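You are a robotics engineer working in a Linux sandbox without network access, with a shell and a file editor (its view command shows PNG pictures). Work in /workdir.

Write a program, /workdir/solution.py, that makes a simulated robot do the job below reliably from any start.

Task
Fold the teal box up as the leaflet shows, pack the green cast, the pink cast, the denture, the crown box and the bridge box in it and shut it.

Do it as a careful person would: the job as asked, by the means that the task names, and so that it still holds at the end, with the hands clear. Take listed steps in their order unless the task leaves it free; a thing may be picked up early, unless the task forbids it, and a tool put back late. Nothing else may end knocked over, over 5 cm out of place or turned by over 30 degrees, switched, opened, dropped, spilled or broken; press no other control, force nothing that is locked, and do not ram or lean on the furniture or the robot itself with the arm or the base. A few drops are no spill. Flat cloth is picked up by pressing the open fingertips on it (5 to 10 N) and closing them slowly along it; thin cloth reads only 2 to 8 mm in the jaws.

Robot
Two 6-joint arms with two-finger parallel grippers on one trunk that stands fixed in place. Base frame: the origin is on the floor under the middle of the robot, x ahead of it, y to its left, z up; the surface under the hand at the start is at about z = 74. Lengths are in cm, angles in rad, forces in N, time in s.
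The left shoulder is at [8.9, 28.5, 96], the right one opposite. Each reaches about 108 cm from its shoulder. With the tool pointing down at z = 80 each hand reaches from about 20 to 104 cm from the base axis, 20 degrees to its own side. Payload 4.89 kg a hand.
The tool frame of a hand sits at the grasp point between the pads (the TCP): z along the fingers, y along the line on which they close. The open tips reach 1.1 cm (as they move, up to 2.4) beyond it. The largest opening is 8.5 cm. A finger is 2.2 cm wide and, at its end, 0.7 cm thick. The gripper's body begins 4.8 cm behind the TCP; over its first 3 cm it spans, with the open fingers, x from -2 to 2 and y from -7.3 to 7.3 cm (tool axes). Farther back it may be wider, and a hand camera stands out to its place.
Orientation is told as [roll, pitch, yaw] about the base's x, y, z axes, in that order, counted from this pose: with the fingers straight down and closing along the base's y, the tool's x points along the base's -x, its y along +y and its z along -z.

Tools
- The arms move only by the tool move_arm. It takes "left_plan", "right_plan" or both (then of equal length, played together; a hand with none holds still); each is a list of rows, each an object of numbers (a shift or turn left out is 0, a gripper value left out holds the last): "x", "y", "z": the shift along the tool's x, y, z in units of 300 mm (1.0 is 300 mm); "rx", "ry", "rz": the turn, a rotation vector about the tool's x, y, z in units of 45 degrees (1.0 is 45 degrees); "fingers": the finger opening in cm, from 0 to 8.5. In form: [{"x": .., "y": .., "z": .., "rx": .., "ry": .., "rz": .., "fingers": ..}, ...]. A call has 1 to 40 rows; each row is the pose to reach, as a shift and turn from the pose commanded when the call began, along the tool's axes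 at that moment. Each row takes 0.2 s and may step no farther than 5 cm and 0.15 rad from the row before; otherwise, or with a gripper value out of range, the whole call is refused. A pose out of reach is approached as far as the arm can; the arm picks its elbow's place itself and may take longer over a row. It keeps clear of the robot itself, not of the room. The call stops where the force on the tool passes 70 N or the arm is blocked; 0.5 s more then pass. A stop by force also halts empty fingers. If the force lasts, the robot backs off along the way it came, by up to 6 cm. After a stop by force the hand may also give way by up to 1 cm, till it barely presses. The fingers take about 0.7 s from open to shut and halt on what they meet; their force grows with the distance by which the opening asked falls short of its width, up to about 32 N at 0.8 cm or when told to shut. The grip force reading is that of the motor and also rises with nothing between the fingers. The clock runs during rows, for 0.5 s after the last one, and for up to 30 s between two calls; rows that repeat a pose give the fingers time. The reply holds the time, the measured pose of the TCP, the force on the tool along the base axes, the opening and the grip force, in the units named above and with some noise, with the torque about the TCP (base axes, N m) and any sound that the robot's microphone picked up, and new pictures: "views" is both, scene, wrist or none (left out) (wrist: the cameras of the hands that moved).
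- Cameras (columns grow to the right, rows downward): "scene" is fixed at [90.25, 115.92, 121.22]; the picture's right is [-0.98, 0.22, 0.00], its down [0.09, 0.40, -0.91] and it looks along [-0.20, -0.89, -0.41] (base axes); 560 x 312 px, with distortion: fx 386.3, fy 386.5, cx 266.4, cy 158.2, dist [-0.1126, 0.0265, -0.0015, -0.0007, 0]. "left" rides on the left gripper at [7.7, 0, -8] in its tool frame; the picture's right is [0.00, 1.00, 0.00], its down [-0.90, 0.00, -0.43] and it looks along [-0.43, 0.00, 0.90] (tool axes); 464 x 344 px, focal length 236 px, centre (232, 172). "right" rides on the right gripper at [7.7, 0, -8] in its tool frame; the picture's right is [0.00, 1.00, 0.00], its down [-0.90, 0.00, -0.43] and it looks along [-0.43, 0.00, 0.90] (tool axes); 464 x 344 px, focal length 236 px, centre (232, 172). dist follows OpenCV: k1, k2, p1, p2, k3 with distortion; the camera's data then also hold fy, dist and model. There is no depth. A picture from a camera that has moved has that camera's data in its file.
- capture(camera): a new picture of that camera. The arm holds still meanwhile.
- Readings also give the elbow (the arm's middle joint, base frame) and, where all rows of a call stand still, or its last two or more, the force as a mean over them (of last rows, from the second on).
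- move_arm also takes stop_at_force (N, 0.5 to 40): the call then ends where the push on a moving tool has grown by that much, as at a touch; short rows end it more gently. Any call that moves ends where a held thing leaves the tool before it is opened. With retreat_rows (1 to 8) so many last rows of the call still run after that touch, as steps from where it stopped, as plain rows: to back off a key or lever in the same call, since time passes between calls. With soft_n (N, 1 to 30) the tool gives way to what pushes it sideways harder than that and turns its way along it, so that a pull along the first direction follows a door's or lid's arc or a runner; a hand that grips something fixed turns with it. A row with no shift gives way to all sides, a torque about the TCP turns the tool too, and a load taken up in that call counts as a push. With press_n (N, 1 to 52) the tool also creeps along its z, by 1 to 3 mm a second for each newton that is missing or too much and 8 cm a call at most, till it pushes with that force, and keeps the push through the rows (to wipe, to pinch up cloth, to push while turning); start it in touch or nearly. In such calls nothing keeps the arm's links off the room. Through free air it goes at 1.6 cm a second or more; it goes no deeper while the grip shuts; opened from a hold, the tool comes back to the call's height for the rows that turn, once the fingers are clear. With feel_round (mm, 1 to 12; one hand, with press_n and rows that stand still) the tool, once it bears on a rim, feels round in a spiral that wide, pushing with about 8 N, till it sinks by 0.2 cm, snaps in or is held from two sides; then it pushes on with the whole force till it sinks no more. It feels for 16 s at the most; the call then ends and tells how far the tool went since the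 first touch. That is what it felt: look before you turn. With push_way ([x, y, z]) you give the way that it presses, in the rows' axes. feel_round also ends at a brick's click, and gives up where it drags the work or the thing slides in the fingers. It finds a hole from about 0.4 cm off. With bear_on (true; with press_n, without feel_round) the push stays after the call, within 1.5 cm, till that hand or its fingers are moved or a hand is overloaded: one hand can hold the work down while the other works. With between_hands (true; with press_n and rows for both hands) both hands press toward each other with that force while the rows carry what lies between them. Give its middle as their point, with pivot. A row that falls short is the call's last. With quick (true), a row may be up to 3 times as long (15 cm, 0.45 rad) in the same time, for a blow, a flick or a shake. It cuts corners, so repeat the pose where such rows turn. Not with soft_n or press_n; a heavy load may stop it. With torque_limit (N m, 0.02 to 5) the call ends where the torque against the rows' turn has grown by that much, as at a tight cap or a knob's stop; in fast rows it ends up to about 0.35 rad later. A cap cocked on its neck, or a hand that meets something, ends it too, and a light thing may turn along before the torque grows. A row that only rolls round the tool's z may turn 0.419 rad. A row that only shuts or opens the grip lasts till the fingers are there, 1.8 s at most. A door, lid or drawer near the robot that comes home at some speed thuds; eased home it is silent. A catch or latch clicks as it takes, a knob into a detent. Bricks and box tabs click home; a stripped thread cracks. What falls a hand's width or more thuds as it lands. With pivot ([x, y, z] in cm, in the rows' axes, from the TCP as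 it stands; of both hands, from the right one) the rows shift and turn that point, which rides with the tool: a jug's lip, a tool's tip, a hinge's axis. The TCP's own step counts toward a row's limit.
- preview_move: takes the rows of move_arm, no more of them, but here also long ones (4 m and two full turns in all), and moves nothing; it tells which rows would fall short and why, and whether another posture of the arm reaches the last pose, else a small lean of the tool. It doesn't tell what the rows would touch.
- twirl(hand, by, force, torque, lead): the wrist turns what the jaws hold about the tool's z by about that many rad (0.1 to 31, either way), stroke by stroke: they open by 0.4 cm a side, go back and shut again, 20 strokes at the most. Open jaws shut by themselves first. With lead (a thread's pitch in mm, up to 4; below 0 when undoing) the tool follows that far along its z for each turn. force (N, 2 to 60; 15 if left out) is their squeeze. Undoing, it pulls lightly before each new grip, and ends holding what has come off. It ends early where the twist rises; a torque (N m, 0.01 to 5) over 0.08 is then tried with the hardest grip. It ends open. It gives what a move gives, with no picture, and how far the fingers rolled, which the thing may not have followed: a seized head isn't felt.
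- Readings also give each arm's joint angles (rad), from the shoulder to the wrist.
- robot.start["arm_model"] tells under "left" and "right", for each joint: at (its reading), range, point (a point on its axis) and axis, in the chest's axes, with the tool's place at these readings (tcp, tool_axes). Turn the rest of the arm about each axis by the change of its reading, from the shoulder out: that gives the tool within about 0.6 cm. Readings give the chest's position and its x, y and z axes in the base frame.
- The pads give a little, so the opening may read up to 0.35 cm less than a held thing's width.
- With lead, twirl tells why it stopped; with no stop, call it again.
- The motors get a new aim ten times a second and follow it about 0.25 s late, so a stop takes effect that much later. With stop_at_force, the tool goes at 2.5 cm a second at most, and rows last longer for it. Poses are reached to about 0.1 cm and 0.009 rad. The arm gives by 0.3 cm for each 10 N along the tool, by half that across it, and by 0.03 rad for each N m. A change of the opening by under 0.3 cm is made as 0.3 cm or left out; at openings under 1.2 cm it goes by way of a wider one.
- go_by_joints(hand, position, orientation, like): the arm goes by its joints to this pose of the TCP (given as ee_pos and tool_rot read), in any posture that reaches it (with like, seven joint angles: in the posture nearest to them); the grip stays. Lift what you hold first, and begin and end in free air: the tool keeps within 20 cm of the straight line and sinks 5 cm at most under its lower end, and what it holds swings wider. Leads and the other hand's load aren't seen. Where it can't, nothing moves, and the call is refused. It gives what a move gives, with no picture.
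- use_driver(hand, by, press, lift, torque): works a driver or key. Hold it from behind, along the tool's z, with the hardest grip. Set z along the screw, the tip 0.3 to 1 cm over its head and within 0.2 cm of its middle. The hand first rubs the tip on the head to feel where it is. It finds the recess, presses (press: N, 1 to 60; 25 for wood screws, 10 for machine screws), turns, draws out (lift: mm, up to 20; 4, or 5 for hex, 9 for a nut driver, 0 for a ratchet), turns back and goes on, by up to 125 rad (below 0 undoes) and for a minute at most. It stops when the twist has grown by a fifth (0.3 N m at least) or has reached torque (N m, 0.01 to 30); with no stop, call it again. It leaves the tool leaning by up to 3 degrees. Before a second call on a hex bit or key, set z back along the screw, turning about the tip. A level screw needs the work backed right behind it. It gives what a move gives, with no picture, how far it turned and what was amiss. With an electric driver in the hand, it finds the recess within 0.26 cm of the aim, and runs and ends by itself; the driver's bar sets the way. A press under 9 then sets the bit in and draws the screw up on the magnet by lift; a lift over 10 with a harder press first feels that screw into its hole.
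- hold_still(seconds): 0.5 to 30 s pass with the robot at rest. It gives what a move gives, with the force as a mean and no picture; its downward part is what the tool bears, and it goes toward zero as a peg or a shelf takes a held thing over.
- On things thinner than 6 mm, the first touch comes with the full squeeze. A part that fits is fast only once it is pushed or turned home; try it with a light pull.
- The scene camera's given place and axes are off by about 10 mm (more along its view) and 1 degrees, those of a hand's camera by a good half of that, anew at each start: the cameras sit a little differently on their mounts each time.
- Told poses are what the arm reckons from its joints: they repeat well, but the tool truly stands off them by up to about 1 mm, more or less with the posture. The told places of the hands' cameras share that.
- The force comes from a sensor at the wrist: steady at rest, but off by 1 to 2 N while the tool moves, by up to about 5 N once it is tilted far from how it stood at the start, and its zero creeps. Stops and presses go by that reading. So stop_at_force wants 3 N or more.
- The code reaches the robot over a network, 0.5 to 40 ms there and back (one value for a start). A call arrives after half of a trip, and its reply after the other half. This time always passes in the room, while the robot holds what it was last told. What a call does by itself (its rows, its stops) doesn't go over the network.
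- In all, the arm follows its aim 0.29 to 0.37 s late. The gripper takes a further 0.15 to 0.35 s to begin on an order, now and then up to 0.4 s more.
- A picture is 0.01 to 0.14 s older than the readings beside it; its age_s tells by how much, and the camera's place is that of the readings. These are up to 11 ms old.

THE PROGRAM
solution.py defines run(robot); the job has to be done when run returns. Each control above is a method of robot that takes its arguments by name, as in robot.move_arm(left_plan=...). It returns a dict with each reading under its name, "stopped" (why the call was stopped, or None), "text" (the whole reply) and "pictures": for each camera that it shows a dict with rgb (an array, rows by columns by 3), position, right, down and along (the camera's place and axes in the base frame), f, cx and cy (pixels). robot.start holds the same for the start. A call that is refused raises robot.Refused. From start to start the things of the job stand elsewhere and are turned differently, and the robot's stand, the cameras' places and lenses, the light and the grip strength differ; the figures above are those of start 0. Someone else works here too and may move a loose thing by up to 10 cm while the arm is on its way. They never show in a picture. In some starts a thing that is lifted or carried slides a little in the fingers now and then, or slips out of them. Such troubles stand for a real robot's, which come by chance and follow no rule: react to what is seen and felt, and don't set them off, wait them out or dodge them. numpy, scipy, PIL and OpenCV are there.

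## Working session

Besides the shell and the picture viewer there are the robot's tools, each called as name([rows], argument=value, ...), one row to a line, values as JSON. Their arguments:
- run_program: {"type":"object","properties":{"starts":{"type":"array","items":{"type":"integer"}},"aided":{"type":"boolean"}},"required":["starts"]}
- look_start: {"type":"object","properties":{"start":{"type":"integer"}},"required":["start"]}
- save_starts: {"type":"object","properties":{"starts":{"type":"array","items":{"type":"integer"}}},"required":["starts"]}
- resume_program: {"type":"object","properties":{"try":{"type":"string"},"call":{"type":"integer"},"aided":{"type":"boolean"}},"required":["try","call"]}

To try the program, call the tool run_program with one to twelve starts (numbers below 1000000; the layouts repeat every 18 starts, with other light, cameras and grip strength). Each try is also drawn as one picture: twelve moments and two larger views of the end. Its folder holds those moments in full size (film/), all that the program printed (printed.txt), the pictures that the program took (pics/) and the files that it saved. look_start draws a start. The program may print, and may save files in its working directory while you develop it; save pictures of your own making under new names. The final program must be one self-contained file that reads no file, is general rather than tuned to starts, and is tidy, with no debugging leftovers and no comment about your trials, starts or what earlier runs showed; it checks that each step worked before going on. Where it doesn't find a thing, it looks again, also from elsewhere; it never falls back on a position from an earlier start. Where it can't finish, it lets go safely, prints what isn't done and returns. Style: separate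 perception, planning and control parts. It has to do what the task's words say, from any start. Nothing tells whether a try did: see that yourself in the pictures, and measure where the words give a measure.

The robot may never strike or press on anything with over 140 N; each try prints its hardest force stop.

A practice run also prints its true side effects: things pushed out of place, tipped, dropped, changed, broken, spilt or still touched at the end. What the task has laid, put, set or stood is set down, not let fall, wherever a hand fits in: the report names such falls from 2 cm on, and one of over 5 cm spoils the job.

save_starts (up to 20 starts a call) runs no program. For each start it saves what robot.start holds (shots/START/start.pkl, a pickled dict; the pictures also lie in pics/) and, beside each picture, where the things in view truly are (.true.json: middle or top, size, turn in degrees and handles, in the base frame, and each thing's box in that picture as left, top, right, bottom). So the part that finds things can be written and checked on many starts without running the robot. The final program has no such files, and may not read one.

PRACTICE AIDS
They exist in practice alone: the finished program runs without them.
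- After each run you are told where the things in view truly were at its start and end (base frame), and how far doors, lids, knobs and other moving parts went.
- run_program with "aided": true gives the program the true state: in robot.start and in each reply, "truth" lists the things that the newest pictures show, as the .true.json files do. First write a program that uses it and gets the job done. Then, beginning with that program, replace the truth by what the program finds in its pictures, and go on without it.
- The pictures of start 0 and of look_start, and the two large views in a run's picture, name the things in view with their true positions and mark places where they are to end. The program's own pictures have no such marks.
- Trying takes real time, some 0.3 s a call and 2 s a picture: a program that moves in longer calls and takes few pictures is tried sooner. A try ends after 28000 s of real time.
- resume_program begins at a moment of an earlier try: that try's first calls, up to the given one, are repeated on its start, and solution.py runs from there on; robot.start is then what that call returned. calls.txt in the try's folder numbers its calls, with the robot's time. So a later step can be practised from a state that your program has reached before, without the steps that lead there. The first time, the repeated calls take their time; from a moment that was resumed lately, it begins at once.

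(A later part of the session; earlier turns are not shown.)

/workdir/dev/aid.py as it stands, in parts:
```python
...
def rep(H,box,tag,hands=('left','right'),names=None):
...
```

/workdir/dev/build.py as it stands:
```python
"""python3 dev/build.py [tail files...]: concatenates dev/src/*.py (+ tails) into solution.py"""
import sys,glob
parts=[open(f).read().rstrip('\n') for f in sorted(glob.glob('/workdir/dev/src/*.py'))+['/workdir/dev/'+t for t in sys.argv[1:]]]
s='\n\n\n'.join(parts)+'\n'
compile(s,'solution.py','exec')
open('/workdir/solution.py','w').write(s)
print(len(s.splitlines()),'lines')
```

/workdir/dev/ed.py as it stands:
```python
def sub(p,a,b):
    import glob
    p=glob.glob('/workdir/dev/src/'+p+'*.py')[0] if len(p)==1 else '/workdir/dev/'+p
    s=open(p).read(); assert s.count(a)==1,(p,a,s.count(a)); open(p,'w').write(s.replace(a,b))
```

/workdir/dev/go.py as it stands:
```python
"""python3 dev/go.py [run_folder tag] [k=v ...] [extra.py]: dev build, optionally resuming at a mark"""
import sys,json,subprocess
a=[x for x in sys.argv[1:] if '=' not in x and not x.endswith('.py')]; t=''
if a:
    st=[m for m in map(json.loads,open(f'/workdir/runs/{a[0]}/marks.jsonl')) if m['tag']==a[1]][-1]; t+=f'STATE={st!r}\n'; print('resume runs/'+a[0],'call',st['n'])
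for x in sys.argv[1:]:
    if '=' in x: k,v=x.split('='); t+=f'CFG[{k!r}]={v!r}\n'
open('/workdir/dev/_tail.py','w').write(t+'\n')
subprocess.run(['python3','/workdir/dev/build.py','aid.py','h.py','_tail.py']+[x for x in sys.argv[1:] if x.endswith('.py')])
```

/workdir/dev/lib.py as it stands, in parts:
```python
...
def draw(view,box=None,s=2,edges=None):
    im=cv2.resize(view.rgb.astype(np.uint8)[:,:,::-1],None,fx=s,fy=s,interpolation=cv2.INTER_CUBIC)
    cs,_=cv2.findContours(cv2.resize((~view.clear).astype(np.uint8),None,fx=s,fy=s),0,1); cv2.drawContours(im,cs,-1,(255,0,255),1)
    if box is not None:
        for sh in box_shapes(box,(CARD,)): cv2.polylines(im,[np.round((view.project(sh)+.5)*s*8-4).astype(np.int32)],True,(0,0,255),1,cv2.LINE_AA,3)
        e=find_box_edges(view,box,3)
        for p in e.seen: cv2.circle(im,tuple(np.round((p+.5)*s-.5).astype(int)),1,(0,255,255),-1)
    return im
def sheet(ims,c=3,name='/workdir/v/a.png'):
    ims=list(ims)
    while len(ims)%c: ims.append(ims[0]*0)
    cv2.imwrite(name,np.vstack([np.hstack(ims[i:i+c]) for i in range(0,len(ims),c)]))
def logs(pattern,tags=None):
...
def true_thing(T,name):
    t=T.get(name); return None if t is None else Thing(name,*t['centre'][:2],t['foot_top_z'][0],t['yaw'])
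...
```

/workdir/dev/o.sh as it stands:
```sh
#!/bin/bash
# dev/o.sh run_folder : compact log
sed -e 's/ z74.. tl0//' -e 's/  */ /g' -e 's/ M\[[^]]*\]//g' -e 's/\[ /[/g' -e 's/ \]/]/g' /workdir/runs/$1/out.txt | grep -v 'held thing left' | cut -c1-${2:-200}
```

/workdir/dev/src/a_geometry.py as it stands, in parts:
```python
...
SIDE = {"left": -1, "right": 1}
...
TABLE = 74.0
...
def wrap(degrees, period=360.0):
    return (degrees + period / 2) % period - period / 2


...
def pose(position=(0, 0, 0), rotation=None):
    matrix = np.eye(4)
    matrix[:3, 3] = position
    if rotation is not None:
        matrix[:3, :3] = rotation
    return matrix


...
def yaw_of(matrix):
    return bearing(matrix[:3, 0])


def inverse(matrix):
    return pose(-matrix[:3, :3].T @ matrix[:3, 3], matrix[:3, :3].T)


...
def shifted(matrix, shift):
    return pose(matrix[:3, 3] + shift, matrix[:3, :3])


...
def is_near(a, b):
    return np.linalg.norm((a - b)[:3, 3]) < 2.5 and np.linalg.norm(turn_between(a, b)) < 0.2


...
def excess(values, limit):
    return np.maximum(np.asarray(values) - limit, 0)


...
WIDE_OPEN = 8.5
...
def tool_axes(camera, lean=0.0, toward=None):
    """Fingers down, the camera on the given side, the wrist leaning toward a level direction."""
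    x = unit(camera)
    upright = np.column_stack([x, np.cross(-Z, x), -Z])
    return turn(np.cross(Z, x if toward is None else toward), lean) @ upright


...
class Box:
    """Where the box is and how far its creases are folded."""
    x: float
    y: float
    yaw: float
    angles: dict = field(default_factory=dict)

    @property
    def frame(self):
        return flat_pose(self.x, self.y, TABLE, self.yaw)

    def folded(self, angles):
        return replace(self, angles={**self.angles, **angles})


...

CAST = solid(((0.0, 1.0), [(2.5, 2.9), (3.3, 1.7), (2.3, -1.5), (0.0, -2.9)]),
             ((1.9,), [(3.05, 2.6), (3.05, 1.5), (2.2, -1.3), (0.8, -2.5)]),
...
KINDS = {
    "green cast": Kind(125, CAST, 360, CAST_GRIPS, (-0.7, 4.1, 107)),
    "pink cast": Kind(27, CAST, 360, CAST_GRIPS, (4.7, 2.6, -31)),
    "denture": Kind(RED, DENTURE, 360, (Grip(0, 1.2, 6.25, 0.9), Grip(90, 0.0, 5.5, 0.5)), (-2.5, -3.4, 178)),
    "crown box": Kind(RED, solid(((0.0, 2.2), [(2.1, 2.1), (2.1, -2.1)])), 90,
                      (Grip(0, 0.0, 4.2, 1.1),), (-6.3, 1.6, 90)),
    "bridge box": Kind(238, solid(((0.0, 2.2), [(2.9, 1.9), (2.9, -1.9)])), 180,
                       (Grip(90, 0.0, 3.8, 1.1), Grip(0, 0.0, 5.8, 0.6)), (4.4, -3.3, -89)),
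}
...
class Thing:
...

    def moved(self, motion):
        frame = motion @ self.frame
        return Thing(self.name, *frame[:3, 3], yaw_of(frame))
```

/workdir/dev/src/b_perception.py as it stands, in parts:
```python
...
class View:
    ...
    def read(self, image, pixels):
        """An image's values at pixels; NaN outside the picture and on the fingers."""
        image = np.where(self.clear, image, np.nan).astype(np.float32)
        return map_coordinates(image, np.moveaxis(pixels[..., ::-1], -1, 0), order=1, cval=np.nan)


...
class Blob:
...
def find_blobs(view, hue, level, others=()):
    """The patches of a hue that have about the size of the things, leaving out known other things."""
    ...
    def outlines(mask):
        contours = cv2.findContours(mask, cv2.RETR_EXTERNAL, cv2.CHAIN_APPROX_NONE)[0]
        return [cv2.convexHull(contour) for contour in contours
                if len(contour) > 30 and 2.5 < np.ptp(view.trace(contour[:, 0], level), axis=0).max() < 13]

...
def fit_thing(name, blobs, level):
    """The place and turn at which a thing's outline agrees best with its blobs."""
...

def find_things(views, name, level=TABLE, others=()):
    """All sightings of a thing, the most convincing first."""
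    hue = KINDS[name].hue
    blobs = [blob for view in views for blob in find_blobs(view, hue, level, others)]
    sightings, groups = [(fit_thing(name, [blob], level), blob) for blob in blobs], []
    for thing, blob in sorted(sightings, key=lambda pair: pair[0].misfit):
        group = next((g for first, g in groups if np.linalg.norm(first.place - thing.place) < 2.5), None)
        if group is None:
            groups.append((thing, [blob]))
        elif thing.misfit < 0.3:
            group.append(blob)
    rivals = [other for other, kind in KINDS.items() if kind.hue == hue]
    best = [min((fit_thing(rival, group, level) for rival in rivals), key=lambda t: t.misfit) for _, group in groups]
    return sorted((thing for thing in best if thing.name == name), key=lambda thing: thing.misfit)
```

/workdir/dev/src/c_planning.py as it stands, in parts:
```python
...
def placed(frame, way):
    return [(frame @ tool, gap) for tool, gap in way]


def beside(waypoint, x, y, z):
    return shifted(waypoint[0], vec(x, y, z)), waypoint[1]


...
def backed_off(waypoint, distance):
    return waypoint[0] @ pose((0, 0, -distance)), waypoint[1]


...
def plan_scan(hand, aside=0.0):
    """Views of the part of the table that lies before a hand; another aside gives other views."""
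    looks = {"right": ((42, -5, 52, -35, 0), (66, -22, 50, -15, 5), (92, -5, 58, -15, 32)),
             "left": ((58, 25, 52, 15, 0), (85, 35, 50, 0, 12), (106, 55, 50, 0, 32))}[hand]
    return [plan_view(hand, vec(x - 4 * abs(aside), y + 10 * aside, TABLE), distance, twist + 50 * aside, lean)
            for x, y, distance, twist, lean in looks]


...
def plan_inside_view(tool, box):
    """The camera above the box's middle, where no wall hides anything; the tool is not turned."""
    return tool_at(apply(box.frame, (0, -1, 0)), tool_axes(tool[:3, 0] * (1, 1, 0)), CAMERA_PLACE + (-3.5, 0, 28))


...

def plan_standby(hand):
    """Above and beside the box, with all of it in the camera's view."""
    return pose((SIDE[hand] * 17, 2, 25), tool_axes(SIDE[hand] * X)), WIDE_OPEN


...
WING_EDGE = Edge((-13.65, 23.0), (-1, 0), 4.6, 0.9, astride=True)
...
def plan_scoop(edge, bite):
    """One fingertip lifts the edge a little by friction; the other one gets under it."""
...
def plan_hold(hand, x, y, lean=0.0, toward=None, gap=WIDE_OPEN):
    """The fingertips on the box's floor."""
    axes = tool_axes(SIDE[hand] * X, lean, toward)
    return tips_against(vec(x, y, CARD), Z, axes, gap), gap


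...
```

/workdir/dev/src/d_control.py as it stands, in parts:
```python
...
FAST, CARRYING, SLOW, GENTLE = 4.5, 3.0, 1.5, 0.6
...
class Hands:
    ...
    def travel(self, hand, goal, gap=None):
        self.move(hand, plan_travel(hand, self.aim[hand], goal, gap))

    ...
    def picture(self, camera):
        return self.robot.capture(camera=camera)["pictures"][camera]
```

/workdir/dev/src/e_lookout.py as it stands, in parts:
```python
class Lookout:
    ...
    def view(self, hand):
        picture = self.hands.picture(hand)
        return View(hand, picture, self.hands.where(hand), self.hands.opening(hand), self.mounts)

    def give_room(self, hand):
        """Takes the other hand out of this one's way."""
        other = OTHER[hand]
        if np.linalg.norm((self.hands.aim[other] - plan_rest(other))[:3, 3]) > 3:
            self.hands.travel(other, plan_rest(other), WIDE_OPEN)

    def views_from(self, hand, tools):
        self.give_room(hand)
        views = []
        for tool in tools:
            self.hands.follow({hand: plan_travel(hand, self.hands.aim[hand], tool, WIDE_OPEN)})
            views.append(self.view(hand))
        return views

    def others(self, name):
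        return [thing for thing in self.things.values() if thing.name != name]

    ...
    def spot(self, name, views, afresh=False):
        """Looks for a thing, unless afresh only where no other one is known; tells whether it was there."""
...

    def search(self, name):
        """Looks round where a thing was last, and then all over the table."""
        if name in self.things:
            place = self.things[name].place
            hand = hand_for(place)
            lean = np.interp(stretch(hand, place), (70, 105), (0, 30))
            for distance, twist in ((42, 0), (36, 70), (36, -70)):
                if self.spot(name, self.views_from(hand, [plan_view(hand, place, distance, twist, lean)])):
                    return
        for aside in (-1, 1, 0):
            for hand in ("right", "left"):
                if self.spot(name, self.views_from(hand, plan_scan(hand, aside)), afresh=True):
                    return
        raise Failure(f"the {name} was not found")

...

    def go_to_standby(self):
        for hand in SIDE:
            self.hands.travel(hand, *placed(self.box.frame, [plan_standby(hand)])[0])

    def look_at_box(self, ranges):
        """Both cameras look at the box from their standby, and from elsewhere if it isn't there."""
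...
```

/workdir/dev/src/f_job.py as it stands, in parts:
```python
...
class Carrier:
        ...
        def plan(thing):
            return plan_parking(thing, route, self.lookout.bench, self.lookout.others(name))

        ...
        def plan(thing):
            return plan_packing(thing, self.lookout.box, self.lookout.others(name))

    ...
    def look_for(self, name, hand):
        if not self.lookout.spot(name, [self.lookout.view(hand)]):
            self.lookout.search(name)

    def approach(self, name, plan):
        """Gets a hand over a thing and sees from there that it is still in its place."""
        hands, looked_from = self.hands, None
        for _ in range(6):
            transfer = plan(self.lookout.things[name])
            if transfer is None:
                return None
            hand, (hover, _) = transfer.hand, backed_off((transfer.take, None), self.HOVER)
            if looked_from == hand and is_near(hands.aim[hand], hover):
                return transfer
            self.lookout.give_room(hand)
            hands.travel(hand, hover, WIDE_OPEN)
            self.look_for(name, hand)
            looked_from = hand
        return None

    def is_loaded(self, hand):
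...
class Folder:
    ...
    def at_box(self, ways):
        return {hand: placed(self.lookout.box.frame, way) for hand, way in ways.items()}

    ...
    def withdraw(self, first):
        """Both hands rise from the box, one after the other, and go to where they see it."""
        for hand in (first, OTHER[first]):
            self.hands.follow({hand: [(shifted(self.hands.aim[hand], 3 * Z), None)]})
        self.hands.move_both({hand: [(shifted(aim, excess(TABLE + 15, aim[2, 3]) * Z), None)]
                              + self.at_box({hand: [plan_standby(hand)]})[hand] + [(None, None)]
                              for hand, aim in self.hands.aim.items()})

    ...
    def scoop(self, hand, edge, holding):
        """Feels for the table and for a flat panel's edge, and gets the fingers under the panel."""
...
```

View /workdir/v/a.png

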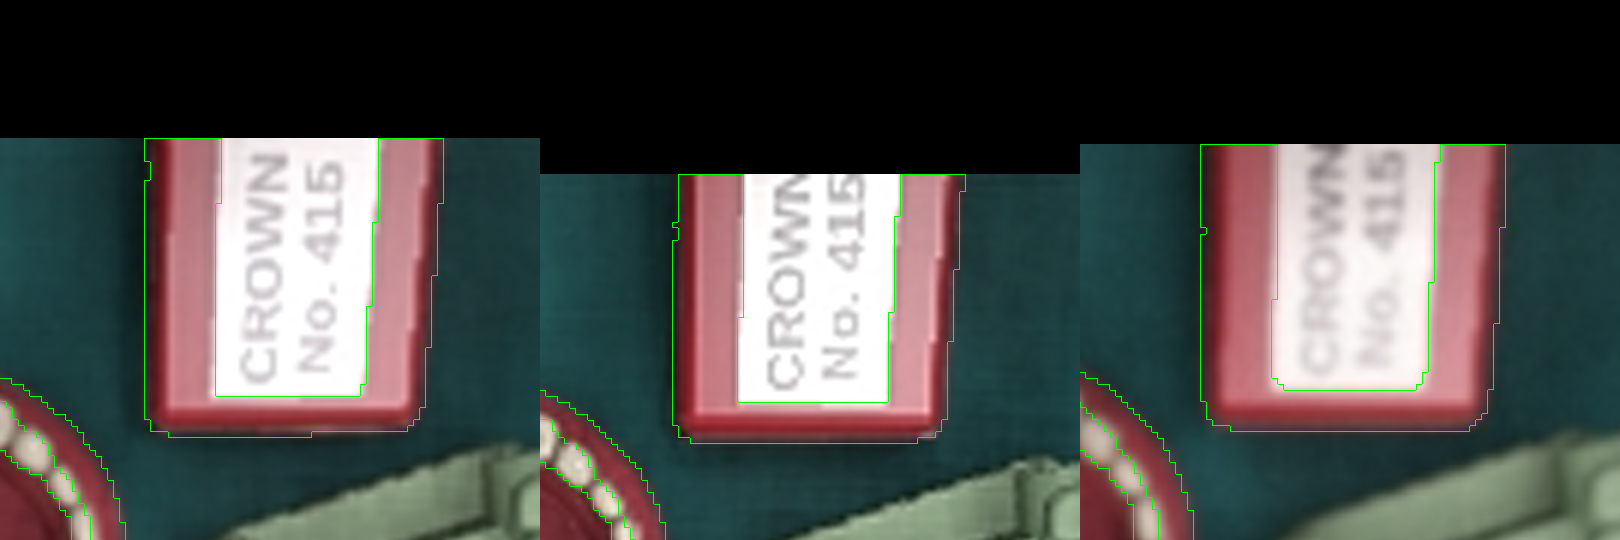

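```bash
cd /workdir/dev; cat > w8.py <<'EOF'
exec(open('/workdir/dev/lib.py').read())
E={}; bad=0
for d in logs(sys.argv[1]+'*',['calib','spot']):
    if d['tag']=='calib' and len(d['V'])<5: continue
    for n in ([d['name']] if d['tag']=='spot' else KINDS):
        t=true_thing(d['T'],n)
        if t is None or (d['tag']=='spot' and hash((d['run'],t.x))%3): continue
        oth=[true_thing(d['T'],m) for m in KINDS if m!=n and m in d['T']] if d['tag']=='spot' else []
        F=[f for f in find_things(d['V'],n,t.z,oth) if f.x<122 and f.y<75 and f.misfit<.6]
        if not F or np.linalg.norm(F[0].place-t.place)>1: print('BAD',d['run'],d['tag'],n,F[:1]); continue
        e=inverse(t.frame)@F[0].frame; E.setdefault((d['tag'],n),[]).append([e[0,3],e[1,3],wrap(yaw_of(e),KINDS[n].symmetry),F[0].misfit])
for k in sorted(E): e=np.array(E[k]); print(k,len(e),'mean',e.mean(0),'sd',e.std(0),'max',np.abs(e).max(0))
EOF
cat > /tmp/e3.py <<'EOF'
exec(open('ed.py').read())
sub('a','[(2.5, 2.9), (3.3, 1.7), (2.3, -1.5), (0.0, -2.9)]','[(2.4, 2.9), (3.3, 1.3), (2.07, -2.1), (0.0, -2.9)]')
sub('a','(-0.7, 4.1, 107)','(-1.1, 4.2, 110)'); sub('a','(4.7, 2.6, -31)','(4.7, 2.7, -21)'); sub('a','(-2.5, -3.4, 178)','(-2.55, -3.7, 180)')
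sub('a','(-6.3, 1.6, 90)','(-6.45, 1.2, 90)'); sub('a','(4.4, -3.3, -89)','(4.35, -3.5, -90)')
sub('c','CAMERA_PLACE + (-3.5, 0, 28)','CAMERA_PLACE + (-5.8, 0, 28)')
sub('c','''def plan_standby(hand):
    """Above and beside the box, with all of it in the camera's view."""
    return pose((SIDE[hand] * 17, 2, 25), tool_axes(SIDE[hand] * X)), WIDE_OPEN
''','''def plan_standby(hand, lid_up=False):
    """Above and beside the box, with all of it in the camera's view."""
    x, y, z = (14, 7, 32) if lid_up else (17, 2, 25)
    return pose((SIDE[hand] * x, y, z), tool_axes(SIDE[hand] * X)), WIDE_OPEN
''')
sub('a','''    def folded(self, angles):''','''    @property
    def lid_up(self):
        return 20 < self.angles.get("back wall", 0) < 80

    def folded(self, angles):''')
sub('e','''    def go_to_standby(self):
        for hand in SIDE:
            self.hands.travel(hand, *placed(self.box.frame, [plan_standby(hand)])[0])
''','''    def standby(self, hand):
        return placed(self.box.frame, [plan_standby(hand, self.box.lid_up)])[0]

    def go_to_standby(self):
        for hand in SIDE:
            self.hands.travel(hand, *self.standby(hand))
''')
sub('f','''[(shifted(aim, excess(TABLE + 15, aim[2, 3]) * Z), None)]
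                              + self.at_box({hand: [plan_standby(hand)]})[hand] + [(None, None)]
''','''[(shifted(aim, excess(TABLE + 15, aim[2, 3]) * Z), None),
                                     self.lookout.standby(hand), (None, None)]
''')
s=open('src/b_perception.py').read(); a=s.index('def find_things(')
open('src/b_perception.py','w').write(s[:a]+'''def find_things(views, name, level=TABLE, others=()):
    """All sightings of a thing, the most convincing first; things of one hue are told by their outlines."""
    hue, groups = KINDS[name].hue, []

    def best_fit(blobs):
        return min((fit_thing(rival, blobs, level) for rival, kind in KINDS.items() if kind.hue == hue),
                   key=lambda thing: thing.misfit)

    sightings = [(best_fit([blob]), blob) for view in views for blob in find_blobs(view, hue, level, others)]
    for thing, blob in sorted(sightings, key=lambda pair: pair[0].misfit):
        group = next((g for first, g in groups if np.linalg.norm(first.place - thing.place) < 2.5), None)
        if group is None:
            groups.append((thing, [blob]))
        elif thing.misfit < 0.3:
            group.append(blob)
    things = [best_fit(group) for _, group in groups]
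    return sorted((thing for thing in things if thing.name == name), key=lambda thing: thing.misfit)
''')
sub('a','''    def moved(self, motion):''','''    def motion_to(self, other):
        """The least motion that brings this thing to where another sighting shows it."""
        yaw = self.yaw + wrap(other.yaw - self.yaw, KINDS[self.name].symmetry)
        return replace(other, yaw=yaw).frame @ inverse(self.frame)

    def moved(self, motion):''')
sub('f','''        hands, looked_from = self.hands, None
        for _ in range(6):
            transfer = plan(self.lookout.things[name])
            if transfer is None:
                return None
            hand, (hover, _) = transfer.hand, backed_off((transfer.take, None), self.HOVER)
            if looked_from == hand and is_near(hands.aim[hand], hover):
                return transfer
            self.lookout.give_room(hand)
            hands.travel(hand, hover, WIDE_OPEN)
            self.look_for(name, hand)
            looked_from = hand
        return None
''','''        for _ in range(4):
            thing = self.lookout.things[name]
            transfer = plan(thing)
            if transfer is None:
                return None
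            hand, (hover, _) = transfer.hand, backed_off((transfer.take, None), self.HOVER)
            self.lookout.give_room(hand)
            self.hands.travel(hand, hover, WIDE_OPEN)
            self.look_for(name, hand)
            take = thing.motion_to(self.lookout.things[name]) @ transfer.take
            if is_near(self.hands.aim[hand], backed_off((take, None), self.HOVER)[0]):
                return replace(transfer, take=take)
        return None
''')
sub('e','''    def search(self, name):
        """Looks round where a thing was last, and then all over the table."""''','''    def search(self, name, afresh=True):
        """Looks round where a thing was last, and then all over the table; what it was mistaken for is sought anew."""''')
sub('e','''                if self.spot(name, self.views_from(hand, plan_scan(hand, aside)), afresh=True):
                    return
''','''                if self.spot(name, self.views_from(hand, plan_scan(hand, aside)), afresh):
                    for other in self.others(name):
                        if np.linalg.norm(other.place - self.things[name].place) < 2.5:
                            del self.things[other.name]
                            self.search(other.name, afresh=False)
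                    return
''')
EOF
export PYTHONHASHSEED=1; python3 w8.py 054_start10 > /tmp/before.txt; python3 /tmp/e3.py; python3 w8.py 054_start10; grep -E 'cast|BAD' /tmp/before.txt | cut -c1-170
```

```text
('calib', 'bridge box') 6 mean [-0.01  0.02  1.    0.17] sd [0.1  0.05 1.5  0.02] max [0.14 0.1  4.   0.2 ]
('calib', 'crown box') 6 mean [ 0.04 -0.02 -1.5   0.17] sd [0.09 0.11 0.76 0.01] max [0.19 0.16 2.5  0.18]
('calib', 'denture') 6 mean [ 0.01 -0.02  0.    0.18] sd [0.12 0.07 0.82 0.03] max [0.15 0.13 1.5  0.2 ]
('calib', 'green cast') 6 mean [ 0.01 -0.11 -1.    0.26] sd [0.17 0.14 3.04 0.06] max [0.35 0.34 7.   0.36]
('calib', 'pink cast') 6 mean [ 0.13 -0.13  1.    0.26] sd [0.26 0.14 3.54 0.03] max [0.57 0.3  8.5  0.31]
('spot', 'bridge box') 8 mean [0.04 0.05 0.   0.09] sd [0.09 0.04 0.66 0.01] max [0.2  0.11 1.   0.1 ]
('spot', 'crown box') 3 mean [-0.04 -0.08 -0.33  0.09] sd [0.02 0.09 0.24 0.02] max [0.06 0.21 0.5  0.11]
('spot', 'denture') 8 mean [-0.06 -0.13  0.62  0.09] sd [0.09 0.1  0.86 0.09] max [0.2  0.25 2.   0.32]
('spot', 'green cast') 16 mean [-0.03  0.01 -0.97  0.07] sd [0.15 0.07 0.91 0.01] max [0.36 0.16 3.   0.09]
('spot', 'pink cast') 10 mean [ 0.01  0.06 -0.15  0.07] sd [0.2  0.16 0.9  0.02] max [0.34 0.4  1.5  0.12]
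BAD 054_start107 calib denture [Thing(name='denture', x=np.float64(60.162188148761736), y=np.float64(-1.2444530767557467), z=74.0, yaw=np.float64(151.5), misfit=np.float6
('calib', 'green cast') 6 mean [ 0.02 -0.17 -0.    0.26] sd [0.16 0.13 1.5  0.06] max [0.34 0.38 2.5  0.37]
('calib', 'pink cast') 6 mean [ 0.12 -0.19  0.    0.27] sd [0.24 0.13 2.   0.03] max [0.52 0.35 4.   0.31]
('spot', 'green cast') 16 mean [-0.03 -0.05 -0.88  0.09] sd [0.16 0.06 1.11 0.01] max [0.35 0.15 4.   0.11]
('spot', 'pink cast') 10 mean [ 0.   0.  -0.3  0.1] sd [0.2  0.16 0.98 0.01] max [0.36 0.34 1.5  0.14]
```

```bash
cd /workdir; dev/o.sh 054_start110 150 | grep -B7 -A5 'TAKE FAILED' | cut -c1-130; dev/o.sh 054_start110 150 | grep -B3 -A2 'stayed'; for d in runs/054_*; do r=$(basename $d); echo $r $(grep -E 'look box' $d/out.txt | sed -e 's/.*look box \([^ ]*\) .*/\1/' | sed -n '1p;$p') "|" $(grep 'look box' $d/out.txt | sed 's/.*| seen//' | tr -s ' ' | tr '\n' ';'); done
```

```text
[359 t=741] taken r gap 5.04 intool [0.12 0.01 2.15] yaw -2 tilt 0
[360 t=749] carried r gap 5.04 intool [0.15 0.02 2.19] yaw -1 tilt 0
 stayed mm 0.20
[362 t=752] down -0.02
[366 t=757] spot green cast 1v true 56.3,5.5,74.3,50 tilt 0 err -0.03,0.06,-2 m0.07 inbox 0.04,-0.07,1 mis 0.11
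[366 t=757] spot pink cast 1v true 57.8,0.1,74.3,-90 tilt 0 err -0.06,0.15,-3 m0.12 inbox 0.04,-0.01,-1 mis 0.20
[368 t=761] spot denture 1v true 69.1,-37.0,74.0,117 tilt 0 err 0.04,0.14,0 m0.06
[372 t=771] TAKE FAILED 8.51 [-0.01 0.02 -0.01]
[375 t=774] spot denture 1v true 76.0,-37.4,74.0,118 tilt 0 err 0.01,0.14,0 m0.06
[377 t=775] spot denture 1v true 76.0,-37.4,74.0,118 tilt 0 err 0.08,0.14,0 m0.07
[380 t=782] taken r gap 6.21 intool [-1.08 -0. 1.75] yaw -90 tilt 0
[381 t=789] carried r gap 6.21 intool [-1.13 -0.01 1.84] yaw -91 tilt 0
[383 t=793] down 0.01
[347 t=715] taken r gap 4.99 intool [0.03 -0.01 2.21] yaw -179 tilt 0
[348 t=722] carried r gap 4.99 intool [-0.04 -0.04 2.16] yaw -179 tilt 0
[350 t=726] down 0.04
 stayed mm 0.12
[354 t=732] spot green cast 1v true 56.3,5.5,74.3,50 tilt 0 err -0.01,-0.00,-2 m0.11 inbox 0.04,-0.07,1 mis 0.10
[356 t=735] spot pink cast 1v true 56.0,-22.0,74.0,-90 tilt 0 err -0.09,0.06,2 m0.09
[359 t=741] taken r gap 5.04 intool [0.12 0.01 2.15] yaw -2 tilt 0
[360 t=749] carried r gap 5.04 intool [0.15 0.02 2.19] yaw -1 tilt 0
 stayed mm 0.20
[362 t=752] down -0.02
[366 t=757] spot green cast 1v true 56.3,5.5,74.3,50 tilt 0 err -0.03,0.06,-2 m0.07 inbox 0.04,-0.07,1 mis 0.11
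--
[389 t=802] spot crown box 1v true 77.1,-29.0,74.0,120 tilt 0 err 0.04,0.02,2 m0.09
[392 t=809] taken r gap 4.19 intool [0.01 0.04 2.19] yaw -1 tilt 0
[393 t=816] carried r gap 4.19 intool [-0.08 0.01 2.59] yaw 0 tilt 1
 stayed mm 0.13
[395 t=820] down 0.37
[399 t=824] spot green cast 1v true 56.3,5.5,74.3,50 tilt 0 err -0.04,-0.12,-2 m0.08 inbox 0.04,-0.07,1 mis 0.15
054_start102 53.2,-0.0,-51.5 54.1,0.6,-51.8 | ; RS=93; LS=92; RS=86 RFE=82; LS=85 LFE=85; FW=44 IW=3; FW=88; RS=91 RBE=93; LS=90 LBE=90; BW=37 LW=52 RW=52; BW=38 FLAP=28; BW=38 FLAP=49; BW=38; LID=90 FLAP=57 LW=76 RW=94;
054_start104 52.0,4.3,-61.7 52.2,4.9,-61.3 | ; RS=93; LS=92; RS=85 RFE=85; LS=84 LFE=85; FW=44 IW=2; FW=89; RS=92 RBE=90; LS=90 LBE=93; BW=36 LW=53 RW=51; BW=37 FLAP=60; BW=37; LID=91 FLAP=58 LW=80 RW=80;
054_start105 54.5,0.0,-52.7 54.4,0.2,-53.5 | ; RS=93; LS=92; RS=86 RFE=84; LS=85 LFE=87; FW=43 IW=3; FW=89; RS=93 RBE=95; LS=91 LBE=89; BW=38 LW=52 RW=51; BW=39 FLAP=40; BW=39; LID=90 FLAP=57 LW=76 RW=78;
054_start107 |
054_start108 51.8,5.2,-63.0 52.1,5.6,-63.2 | ; RS=92; LS=92; RS=85 RFE=84; LS=85 LFE=84; FW=44 IW=3; FW=89; RS=92 RBE=90; LS=90 LBE=90; BW=37 LW=56 RW=49; BW=38 FLAP=50; BW=38; LID=90 FLAP=58 LW=76 RW=78;
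054_start109 |
054_start110 52.5,4.0,-59.6 52.8,3.5,-57.5 | ; RS=94; LS=92; RS=87 RFE=85; LS=85 LFE=84; FW=43 IW=3; FW=89; RS=93 RBE=90; LS=90 LBE=91; BW=45 LW=76 RW=32; BW=44 FLAP=54; BW=38; LID=90 FLAP=66 LW=76 RW=78;
054_start112 53.1,-1.2,-56.9 53.3,-0.6,-56.7 | ; RS=93; LS=92; RS=85 RFE=85; LS=85 LFE=86; FW=43 IW=3; FW=89; RS=93 RBE=89; LS=90 LBE=92; BW=37 LW=51 RW=51; BW=37 FLAP=40; BW=37; LID=91 FLAP=56 LW=70 RW=78;
054_start113 54.2,-0.1,-55.7 54.8,0.3,-56.9 | ; RS=94; LS=92; RS=88 RFE=84; LS=85 LFE=83; FW=43 IW=4; FW=89; RS=93 RBE=92; LS=91 LBE=90; LW=-4 RW=-4; BW=37 LW=56 RW=49; BW=38 FLAP=60; BW=38; LID=91 FLAP=56 LW=76 RW=94;
054_start116 55.2,-0.8,-54.8 55.9,-0.5,-56.3 | ; RS=93; LS=92; RS=86 RFE=84; LS=85 LFE=86; FW=45 IW=3; FW=89; RS=93 RBE=90; LS=91 LBE=91; LW=8 RW=-4; BW=37 LW=52 RW=55; BW=37 FLAP=60; BW=37; LID=91 FLAP=55 LW=80 RW=79;
054_start117 51.9,4.0,-60.5 52.7,3.8,-61.5 | ; RS=92; LS=93; RS=85 RFE=84; LS=84 LFE=87; FW=44 IW=3; FW=89; RS=91 RBE=89; LS=90 LBE=93; BW=36 LW=51 RW=49; BW=37 FLAP=10; BW=37 FLAP=10; BW=37 FLAP=28;
054_start119 54.0,0.3,-53.0 54.1,0.6,-53.3 | ; RS=93; LS=91; RS=84 RFE=83; LS=83 LFE=86; FW=44 IW=2; FW=89; RS=91 RBE=90; LS=90 LBE=90; BW=38 LW=56 RW=53; BW=38 FLAP=66; BW=38; LID=89 FLAP=58 LW=76 RW=78;
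```

```bash
cd /workdir; dev/o.sh 054_start110 250 | grep -A1 'look box' | grep -v -- '^--' | tail -9 | sed 's/LS=.*IW=[0-9]*//' ; cat > dev/w4.py <<'EOF'
exec(open('/workdir/dev/lib.py').read())
D=[d for d in logs('054_start110',['look'])][-4:-3]
ims=[]
for d in D:
    b=Box(**d['box'])
    ims+=[draw(v,b,2) for v in d['V']]
sheet(ims,2)
EOF
python3 dev/w4.py
```

```text
[301 t=605] ==== MARK backears 06:24:32
[327 t=671] look box 52.8,2.7,-58.1 err 0.07,0.14,0.2 | true  BW=31 LID=19 LW=49 RW=47 | seen BW=45 LW=76 RW=32
 mm 0.07 2v
[341 t=701] look box 53.0,2.8,-58.1 err 0.08,0.06,0.1 | true  BW=31 LID=14 FLAP=49 LW=49 RW=47 | seen BW=44 FLAP=54
 mm 0.08 2v
[415 t=857] look box 53.0,2.8,-58.1 err 0.09,0.08,0.3 | true  BW=31 LID=20 FLAP=49 LW=49 RW=47 | seen BW=38
 mm 0.12 2v
[442 t=926] look box 52.8,3.5,-57.5 err 0.09,-0.01,-0.1 | true  BW=88 LID=91 FLAP=89 LW=88 RW=88 | seen LID=90 FLAP=66 LW=76 RW=78
[442 t=926] ==== MARK shut 06:33:10
```

View /workdir/v/a.png

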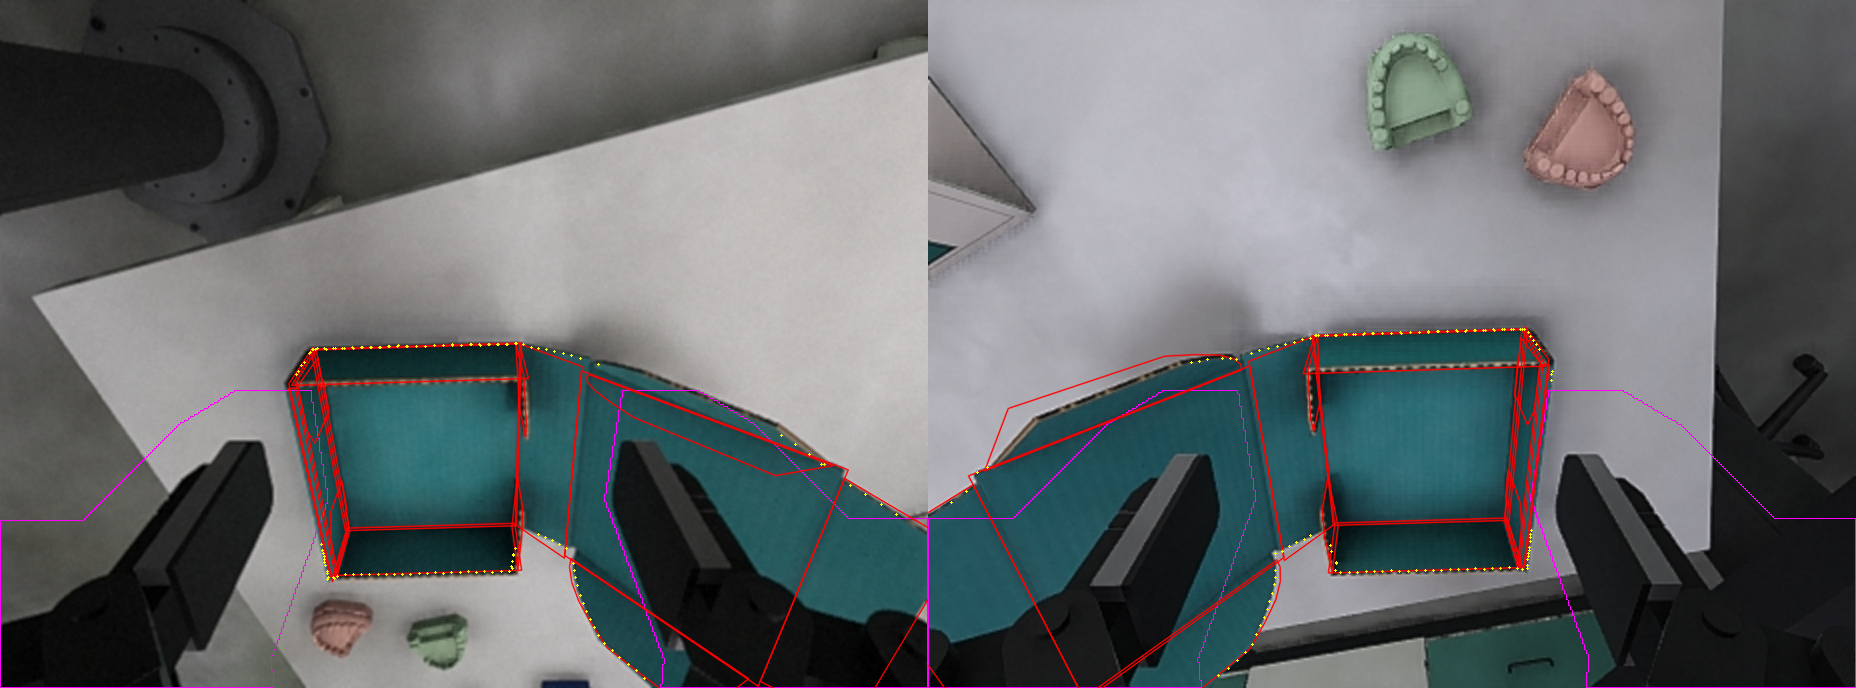

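```bash
cd /workdir; cat > dev/v4.py <<'EOF'
def main(job,tag):
    H=job.hands; L=job.lookout; F=job.folder; N=['left wing','back wall','lid']
    old=H._call
    def logged(rows,**o):
        old(rows,**o)
        if LOGON[0]: rep(H,L.box.frame,f"{len(next(iter(rows.values())))}r",['left'],N)
    LOGON=[0]; H._call=logged; holding=plan_hold("right", 3.5, -0.5, 18, gap=6)
    work=F.work
    def split(step=SLOW,**w):
        way=w.get('left',[])
        if len(way)>10:
            for a,b in((0,5),(5,8),(8,11),(11,99)): work(step,left=way[a:b])
        else: work(step,**w)
    F.work=split
    for k in range(int(CFG.get('n',3))):
        print('=====',k); oldc=F.come_down
        def cd(*a): oldc(*a); H.picture('left'); LOGON[0]=1
        F.come_down=cd; F.scoop('left',WING_EDGE,holding); F.come_down=oldc; LOGON[0]=0
        work(left=[beside(plan_scoop(WING_EDGE,.6)[-1],-2.5,0,0)]); F.withdraw('left'); L.look_at_box({'back wall':(0,30)})
EOF
python3 dev/go.py 054_start113 backears v4.py
```

```text
2432 lines
resume runs/054_start113 call 271
```

resume_program(try="runs/054_start113", call=271, aided=true)

```text
start 113: the program ran to its end; ended at 659 s after 65 calls; force stops 0; side effects: none; picture: runs/055_start113/film.png
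truly, at the start (base frame, cm): teal box middle [75.3, 18.6, 74.1], turned -29.0 degrees; green cast middle [103.9, 54.7, 75.3], turned -34.0 degrees; teal box inside top [75.4, 18.7, 74.3], turned -29.0 degrees; pink cast middle [107.3, 44.4, 75.3], turned -143.0 degrees; denture middle [69.1, -11.9, 75.0], turned -35.0 degrees; crown box middle [52.7, 10.1, 75.1], turned -156.0 degrees; bridge box middle [50.0, -2.8, 75.1], turned -149.0 degrees; teal box inner wall middle [66.9, 3.7, 74.1], turned to -0.0 degrees (shut 90.0, open 0.0); teal box wall top middle [68.4, 6.4, 74.1], turned to -0.0 degrees (shut 90.0, open 0.0); teal box left lid wing middle [76.1, 43.0, 74.1], turned to 0.0 degrees (shut 90.0, open 0.0); teal box left back ear middle [69.8, 34.0, 74.1], turned to 0.0 degrees (shut 90.0, open 0.0); teal box front wall middle [69.9, 9.0, 74.1], turned to -0.0 degrees (shut 90.0, open 0.0); teal box right front ear middle [80.8, 3.1, 74.1], turned to -0.0 degrees (shut 90.0, open 0.0); teal box left side middle [64.5, 24.7, 74.1], turned to 0.0 degrees (shut 90.0, open 0.0); teal box left front ear middle [59.2, 15.3, 74.1], turned to -0.0 degrees (shut 90.0, open 0.0); teal box lid middle [85.8, 37.1, 74.1], turned to 0.0 degrees (shut 90.0, open 0.0)
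truly, at the end (base frame, cm): teal box middle [54.8, -0.2, 74.2], turned -57.0 degrees; green cast middle [59.0, -26.0, 75.3], turned 52.0 degrees; teal box inside top [55.0, -0.1, 74.3], turned -57.0 degrees; pink cast middle [80.9, -10.8, 75.3], turned -87.0 degrees; denture middle [77.0, -29.1, 75.0], turned 172.0 degrees; crown box middle [85.0, -21.0, 75.1], turned 124.0 degrees; bridge box middle [69.0, -37.0, 75.1], turned -145.0 degrees; teal box right side middle [60.1, -8.3, 76.9], turned to 90.2 degrees (shut 90.0, open 0.0); teal box left side middle [49.5, 7.9, 76.9], turned to 90.1 degrees (shut 90.0, open 0.0); teal box right back ear middle [65.1, -1.4, 76.9], turned to 87.2 degrees (shut 90.0, open 0.0); teal box left back ear middle [57.9, 9.8, 76.9], turned to 85.3 degrees (shut 90.0, open 0.0); teal box wall top middle [48.2, -4.5, 79.7], turned to 90.2 degrees (shut 90.0, open 0.0); teal box inner wall middle [48.6, -4.3, 76.9], turned to 89.0 degrees (shut 90.0, open 0.0); teal box front wall middle [48.0, -4.7, 76.9], turned to 89.5 degrees (shut 90.0, open 0.0); teal box back wall middle [64.0, 5.8, 74.2], turned to 0.0 degrees (shut 90.0, open 0.0); teal box right lid wing middle [79.1, 2.2, 74.2], turned to 0.0 degrees (shut 90.0, open 0.0)
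truly, parts that move: teal box inner wall turns from 90 (shut) to 0 (open) degrees: -0 at the start, -0 to 108.7 on the way, 89 at the end; teal box wall top turns from 90 (shut) to 0 (open) degrees: -0 at the start, -0 to 98.5 on the way, 90.2 at the end; teal box left lid wing turns from 90 (shut) to 0 (open) degrees: 0 at the start, 0 to 0.1 on the way, -0 at the end; teal box left back ear turns from 90 (shut) to 0 (open) degrees: 0 at the start, -58.6 to 146.5 on the way, 85.3 at the end; teal box front wall turns from 90 (shut) to 0 (open) degrees: -0 at the start, -0 to 90.8 on the way, 89.5 at the end; teal box right front ear turns from 90 (shut) to 0 (open) degrees: -0 at the start, -68.1 to 145 on the way, 89.6 at the end; teal box left side turns from 90 (shut) to 0 (open) degrees: 0 at the start, 0 to 154.9 on the way, 90.1 at the end; teal box left front ear turns from 90 (shut) to 0 (open) degrees: -0 at the start, -58.7 to 141.9 on the way, 89.6 at the end
```

```bash
cd /workdir; dev/o.sh 055_start113 150
```

```text
===== 0
[277] 5r t=582 box -0.10,-0.06,-0.1 |l [-15.67 22.87 0.05] F[-0.1 -0.2 1.2] g4.60 | LW=0 BW=0
[278] 3r t=583 box -0.09,-0.05,-0.1 |l [-15.49 22.86 0.16] F[-0.8 -0.1 1.] g4.60 | LW=0 BW=0
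[279] 3r t=584 box -0.07,-0.04,-0.2 |l [-14.78 22.92 0.2] F[-1.5 -0.9 2.8] g4.60 | LW=-0 BW=0
[280] 3r t=585 box -0.07,-0.04,-0.2 |l [-14.5 22.85 0.2] F[-2.2 0.5 3.1] g4.60 | LW=-0 BW=0
[281] 3r t=586 box -0.06,-0.03,-0.2 |l [-14.32 22.86 0.24] F[-2.2 0.1 2.4] g4.60 | LW=-0 BW=0
[282] 3r t=588 box -0.06,-0.03,-0.2 |l [-14.09 22.89 0.22] F[-1.7 0.4 2.5] g4.60 | LW=-0 BW=0
[283] 3r t=589 box -0.06,-0.03,-0.2 |l [-13.8 22.89 0.22] F[-1.3 0.2 1.6] g4.60 | LW=-0 BW=0
[284] 5r t=590 box -0.06,-0.03,-0.2 |l [-13.76 22.88 0.65] F[0.9 0.4 2.5] g4.60 | LW=-0 BW=0
[285] 3r t=592 box -0.06,-0.03,-0.2 |l [-13.49 22.98 0.67] F[-1.9 -0.2 3.] g4.60 | LW=-0 BW=0
[286] 3r t=593 box -0.06,-0.03,-0.2 |l [-13.73 23.13 0.68] F[0.9 0.8 2.6] g4.65 | LW=-0 BW=0
[287] 4r t=594 box -0.06,-0.03,-0.2 |l [-13.68 23.21 0.84] F[-0.7 -0. 0.4] g4.60 | LW=-0 BW=0
[294 t=601] look box 54.7,-0.2,-56.5 err 0.11,0.05,0.1 | true LS=90 RS=90 LFE=90 RFE=90 LBE=85 RBE=87 FW=90 WT=90 IW=89 | seen 
===== 1
[300] 5r t=612 box -0.08,-0.02,-0.2 |l [-15.75 22.89 0.08] F[0.1 -0.6 1.3] g4.60 | LW=-0 BW=0
[301] 3r t=614 box -0.08,-0.02,-0.2 |l [-15.48 22.93 0.13] F[-0.8 -0.5 1.] g4.60 | LW=-0 BW=0
[302] 3r t=616 box -0.07,-0.01,-0.2 |l [-14.83 22.9 0.21] F[-2.8 0.2 3.2] g4.60 | LW=-0 BW=0
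[303] 5r t=617 box -0.07,-0.01,-0.2 |l [-14.57 22.95 0.66] F[-0.7 0.4 2.8] g4.65 | LW=-0 BW=0
[304] 3r t=619 box -0.07,-0.01,-0.2 |l [-14.37 23.06 0.65] F[-1.2 0.4 2.7] g4.60 | LW=-0 BW=0
[305] 3r t=620 box -0.07,-0.01,-0.1 |l [-14.58 23.16 0.64] F[-0.7 -0.5 2.4] g4.60 | LW=-0 BW=0
[306] 4r t=621 box -0.07,-0.01,-0.1 |l [-14.47 23.2 0.87] F[-0.4 0.4 0.8] g4.60 | LW=-0 BW=0
[313 t=628] look box 54.8,-0.2,-56.6 err 0.10,0.03,0.1 | true LS=90 RS=90 LFE=90 RFE=90 LBE=85 RBE=87 FW=90 WT=90 IW=89 | seen 
===== 2
[319] 5r t=639 box -0.09,-0.02,-0.1 |l [-15.74 22.77 0.05] F[-0.3 0.2 0.9] g4.60 | LW=-0 BW=0
[320] 3r t=641 box -0.09,-0.02,-0.0 |l [-15.57 22.93 0.15] F[-0.7 -0.5 1.2] g4.60 | LW=-0 BW=0
[321] 3r t=643 box -0.09,-0.02,-0.0 |l [-14.83 22.91 0.21] F[-1.9 0.5 2.9] g4.65 | LW=-0 BW=0
[322] 3r t=644 box -0.09,-0.02,-0.0 |l [-14.6 22.91 0.25] F[-1.4 0.2 1.7] g4.60 | LW=-0 BW=0
[323] 3r t=645 box -0.09,-0.02,-0.0 |l [-14.27 22.96 0.22] F[-1.4 0.7 2.9] g4.60 | LW=-0 BW=0
[324] 3r t=646 box -0.09,-0.02,-0.0 |l [-14.09 22.96 0.23] F[-1.3 0.2 3.] g4.60 | LW=-0 BW=0
[325] 3r t=647 box -0.09,-0.02,-0.0 |l [-13.85 22.93 0.23] F[-1.6 0.2 2.8] g4.60 | LW=-0 BW=0
[326] 5r t=649 box -0.08,-0.02,-0.1 |l [-13.76 22.93 0.67] F[-1.1 0.9 1.9] g4.60 | LW=-0 BW=0
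[327] 3r t=650 box -0.06,-0.01,-0.2 |l [-13.48 23.02 0.66] F[-1.1 -0.7 2.5] g4.60 | LW=-0 BW=0
[328] 3r t=652 box -0.06,-0.01,-0.2 |l [-13.81 23.16 0.66] F[-0.4 0.4 2.3] g4.60 | LW=-0 BW=0
[329] 4r t=653 box -0.06,-0.01,-0.2 |l [-13.71 23.22 0.82] F[-0.2 1. 0.6] g4.60 | LW=-0 BW=0
[336 t=659] look box 54.8,-0.2,-56.9 err 0.12,0.00,0.1 | true LS=90 RS=90 LFE=90 RFE=90 LBE=85 RBE=87 FW=90 WT=90 IW=89 | seen 
```

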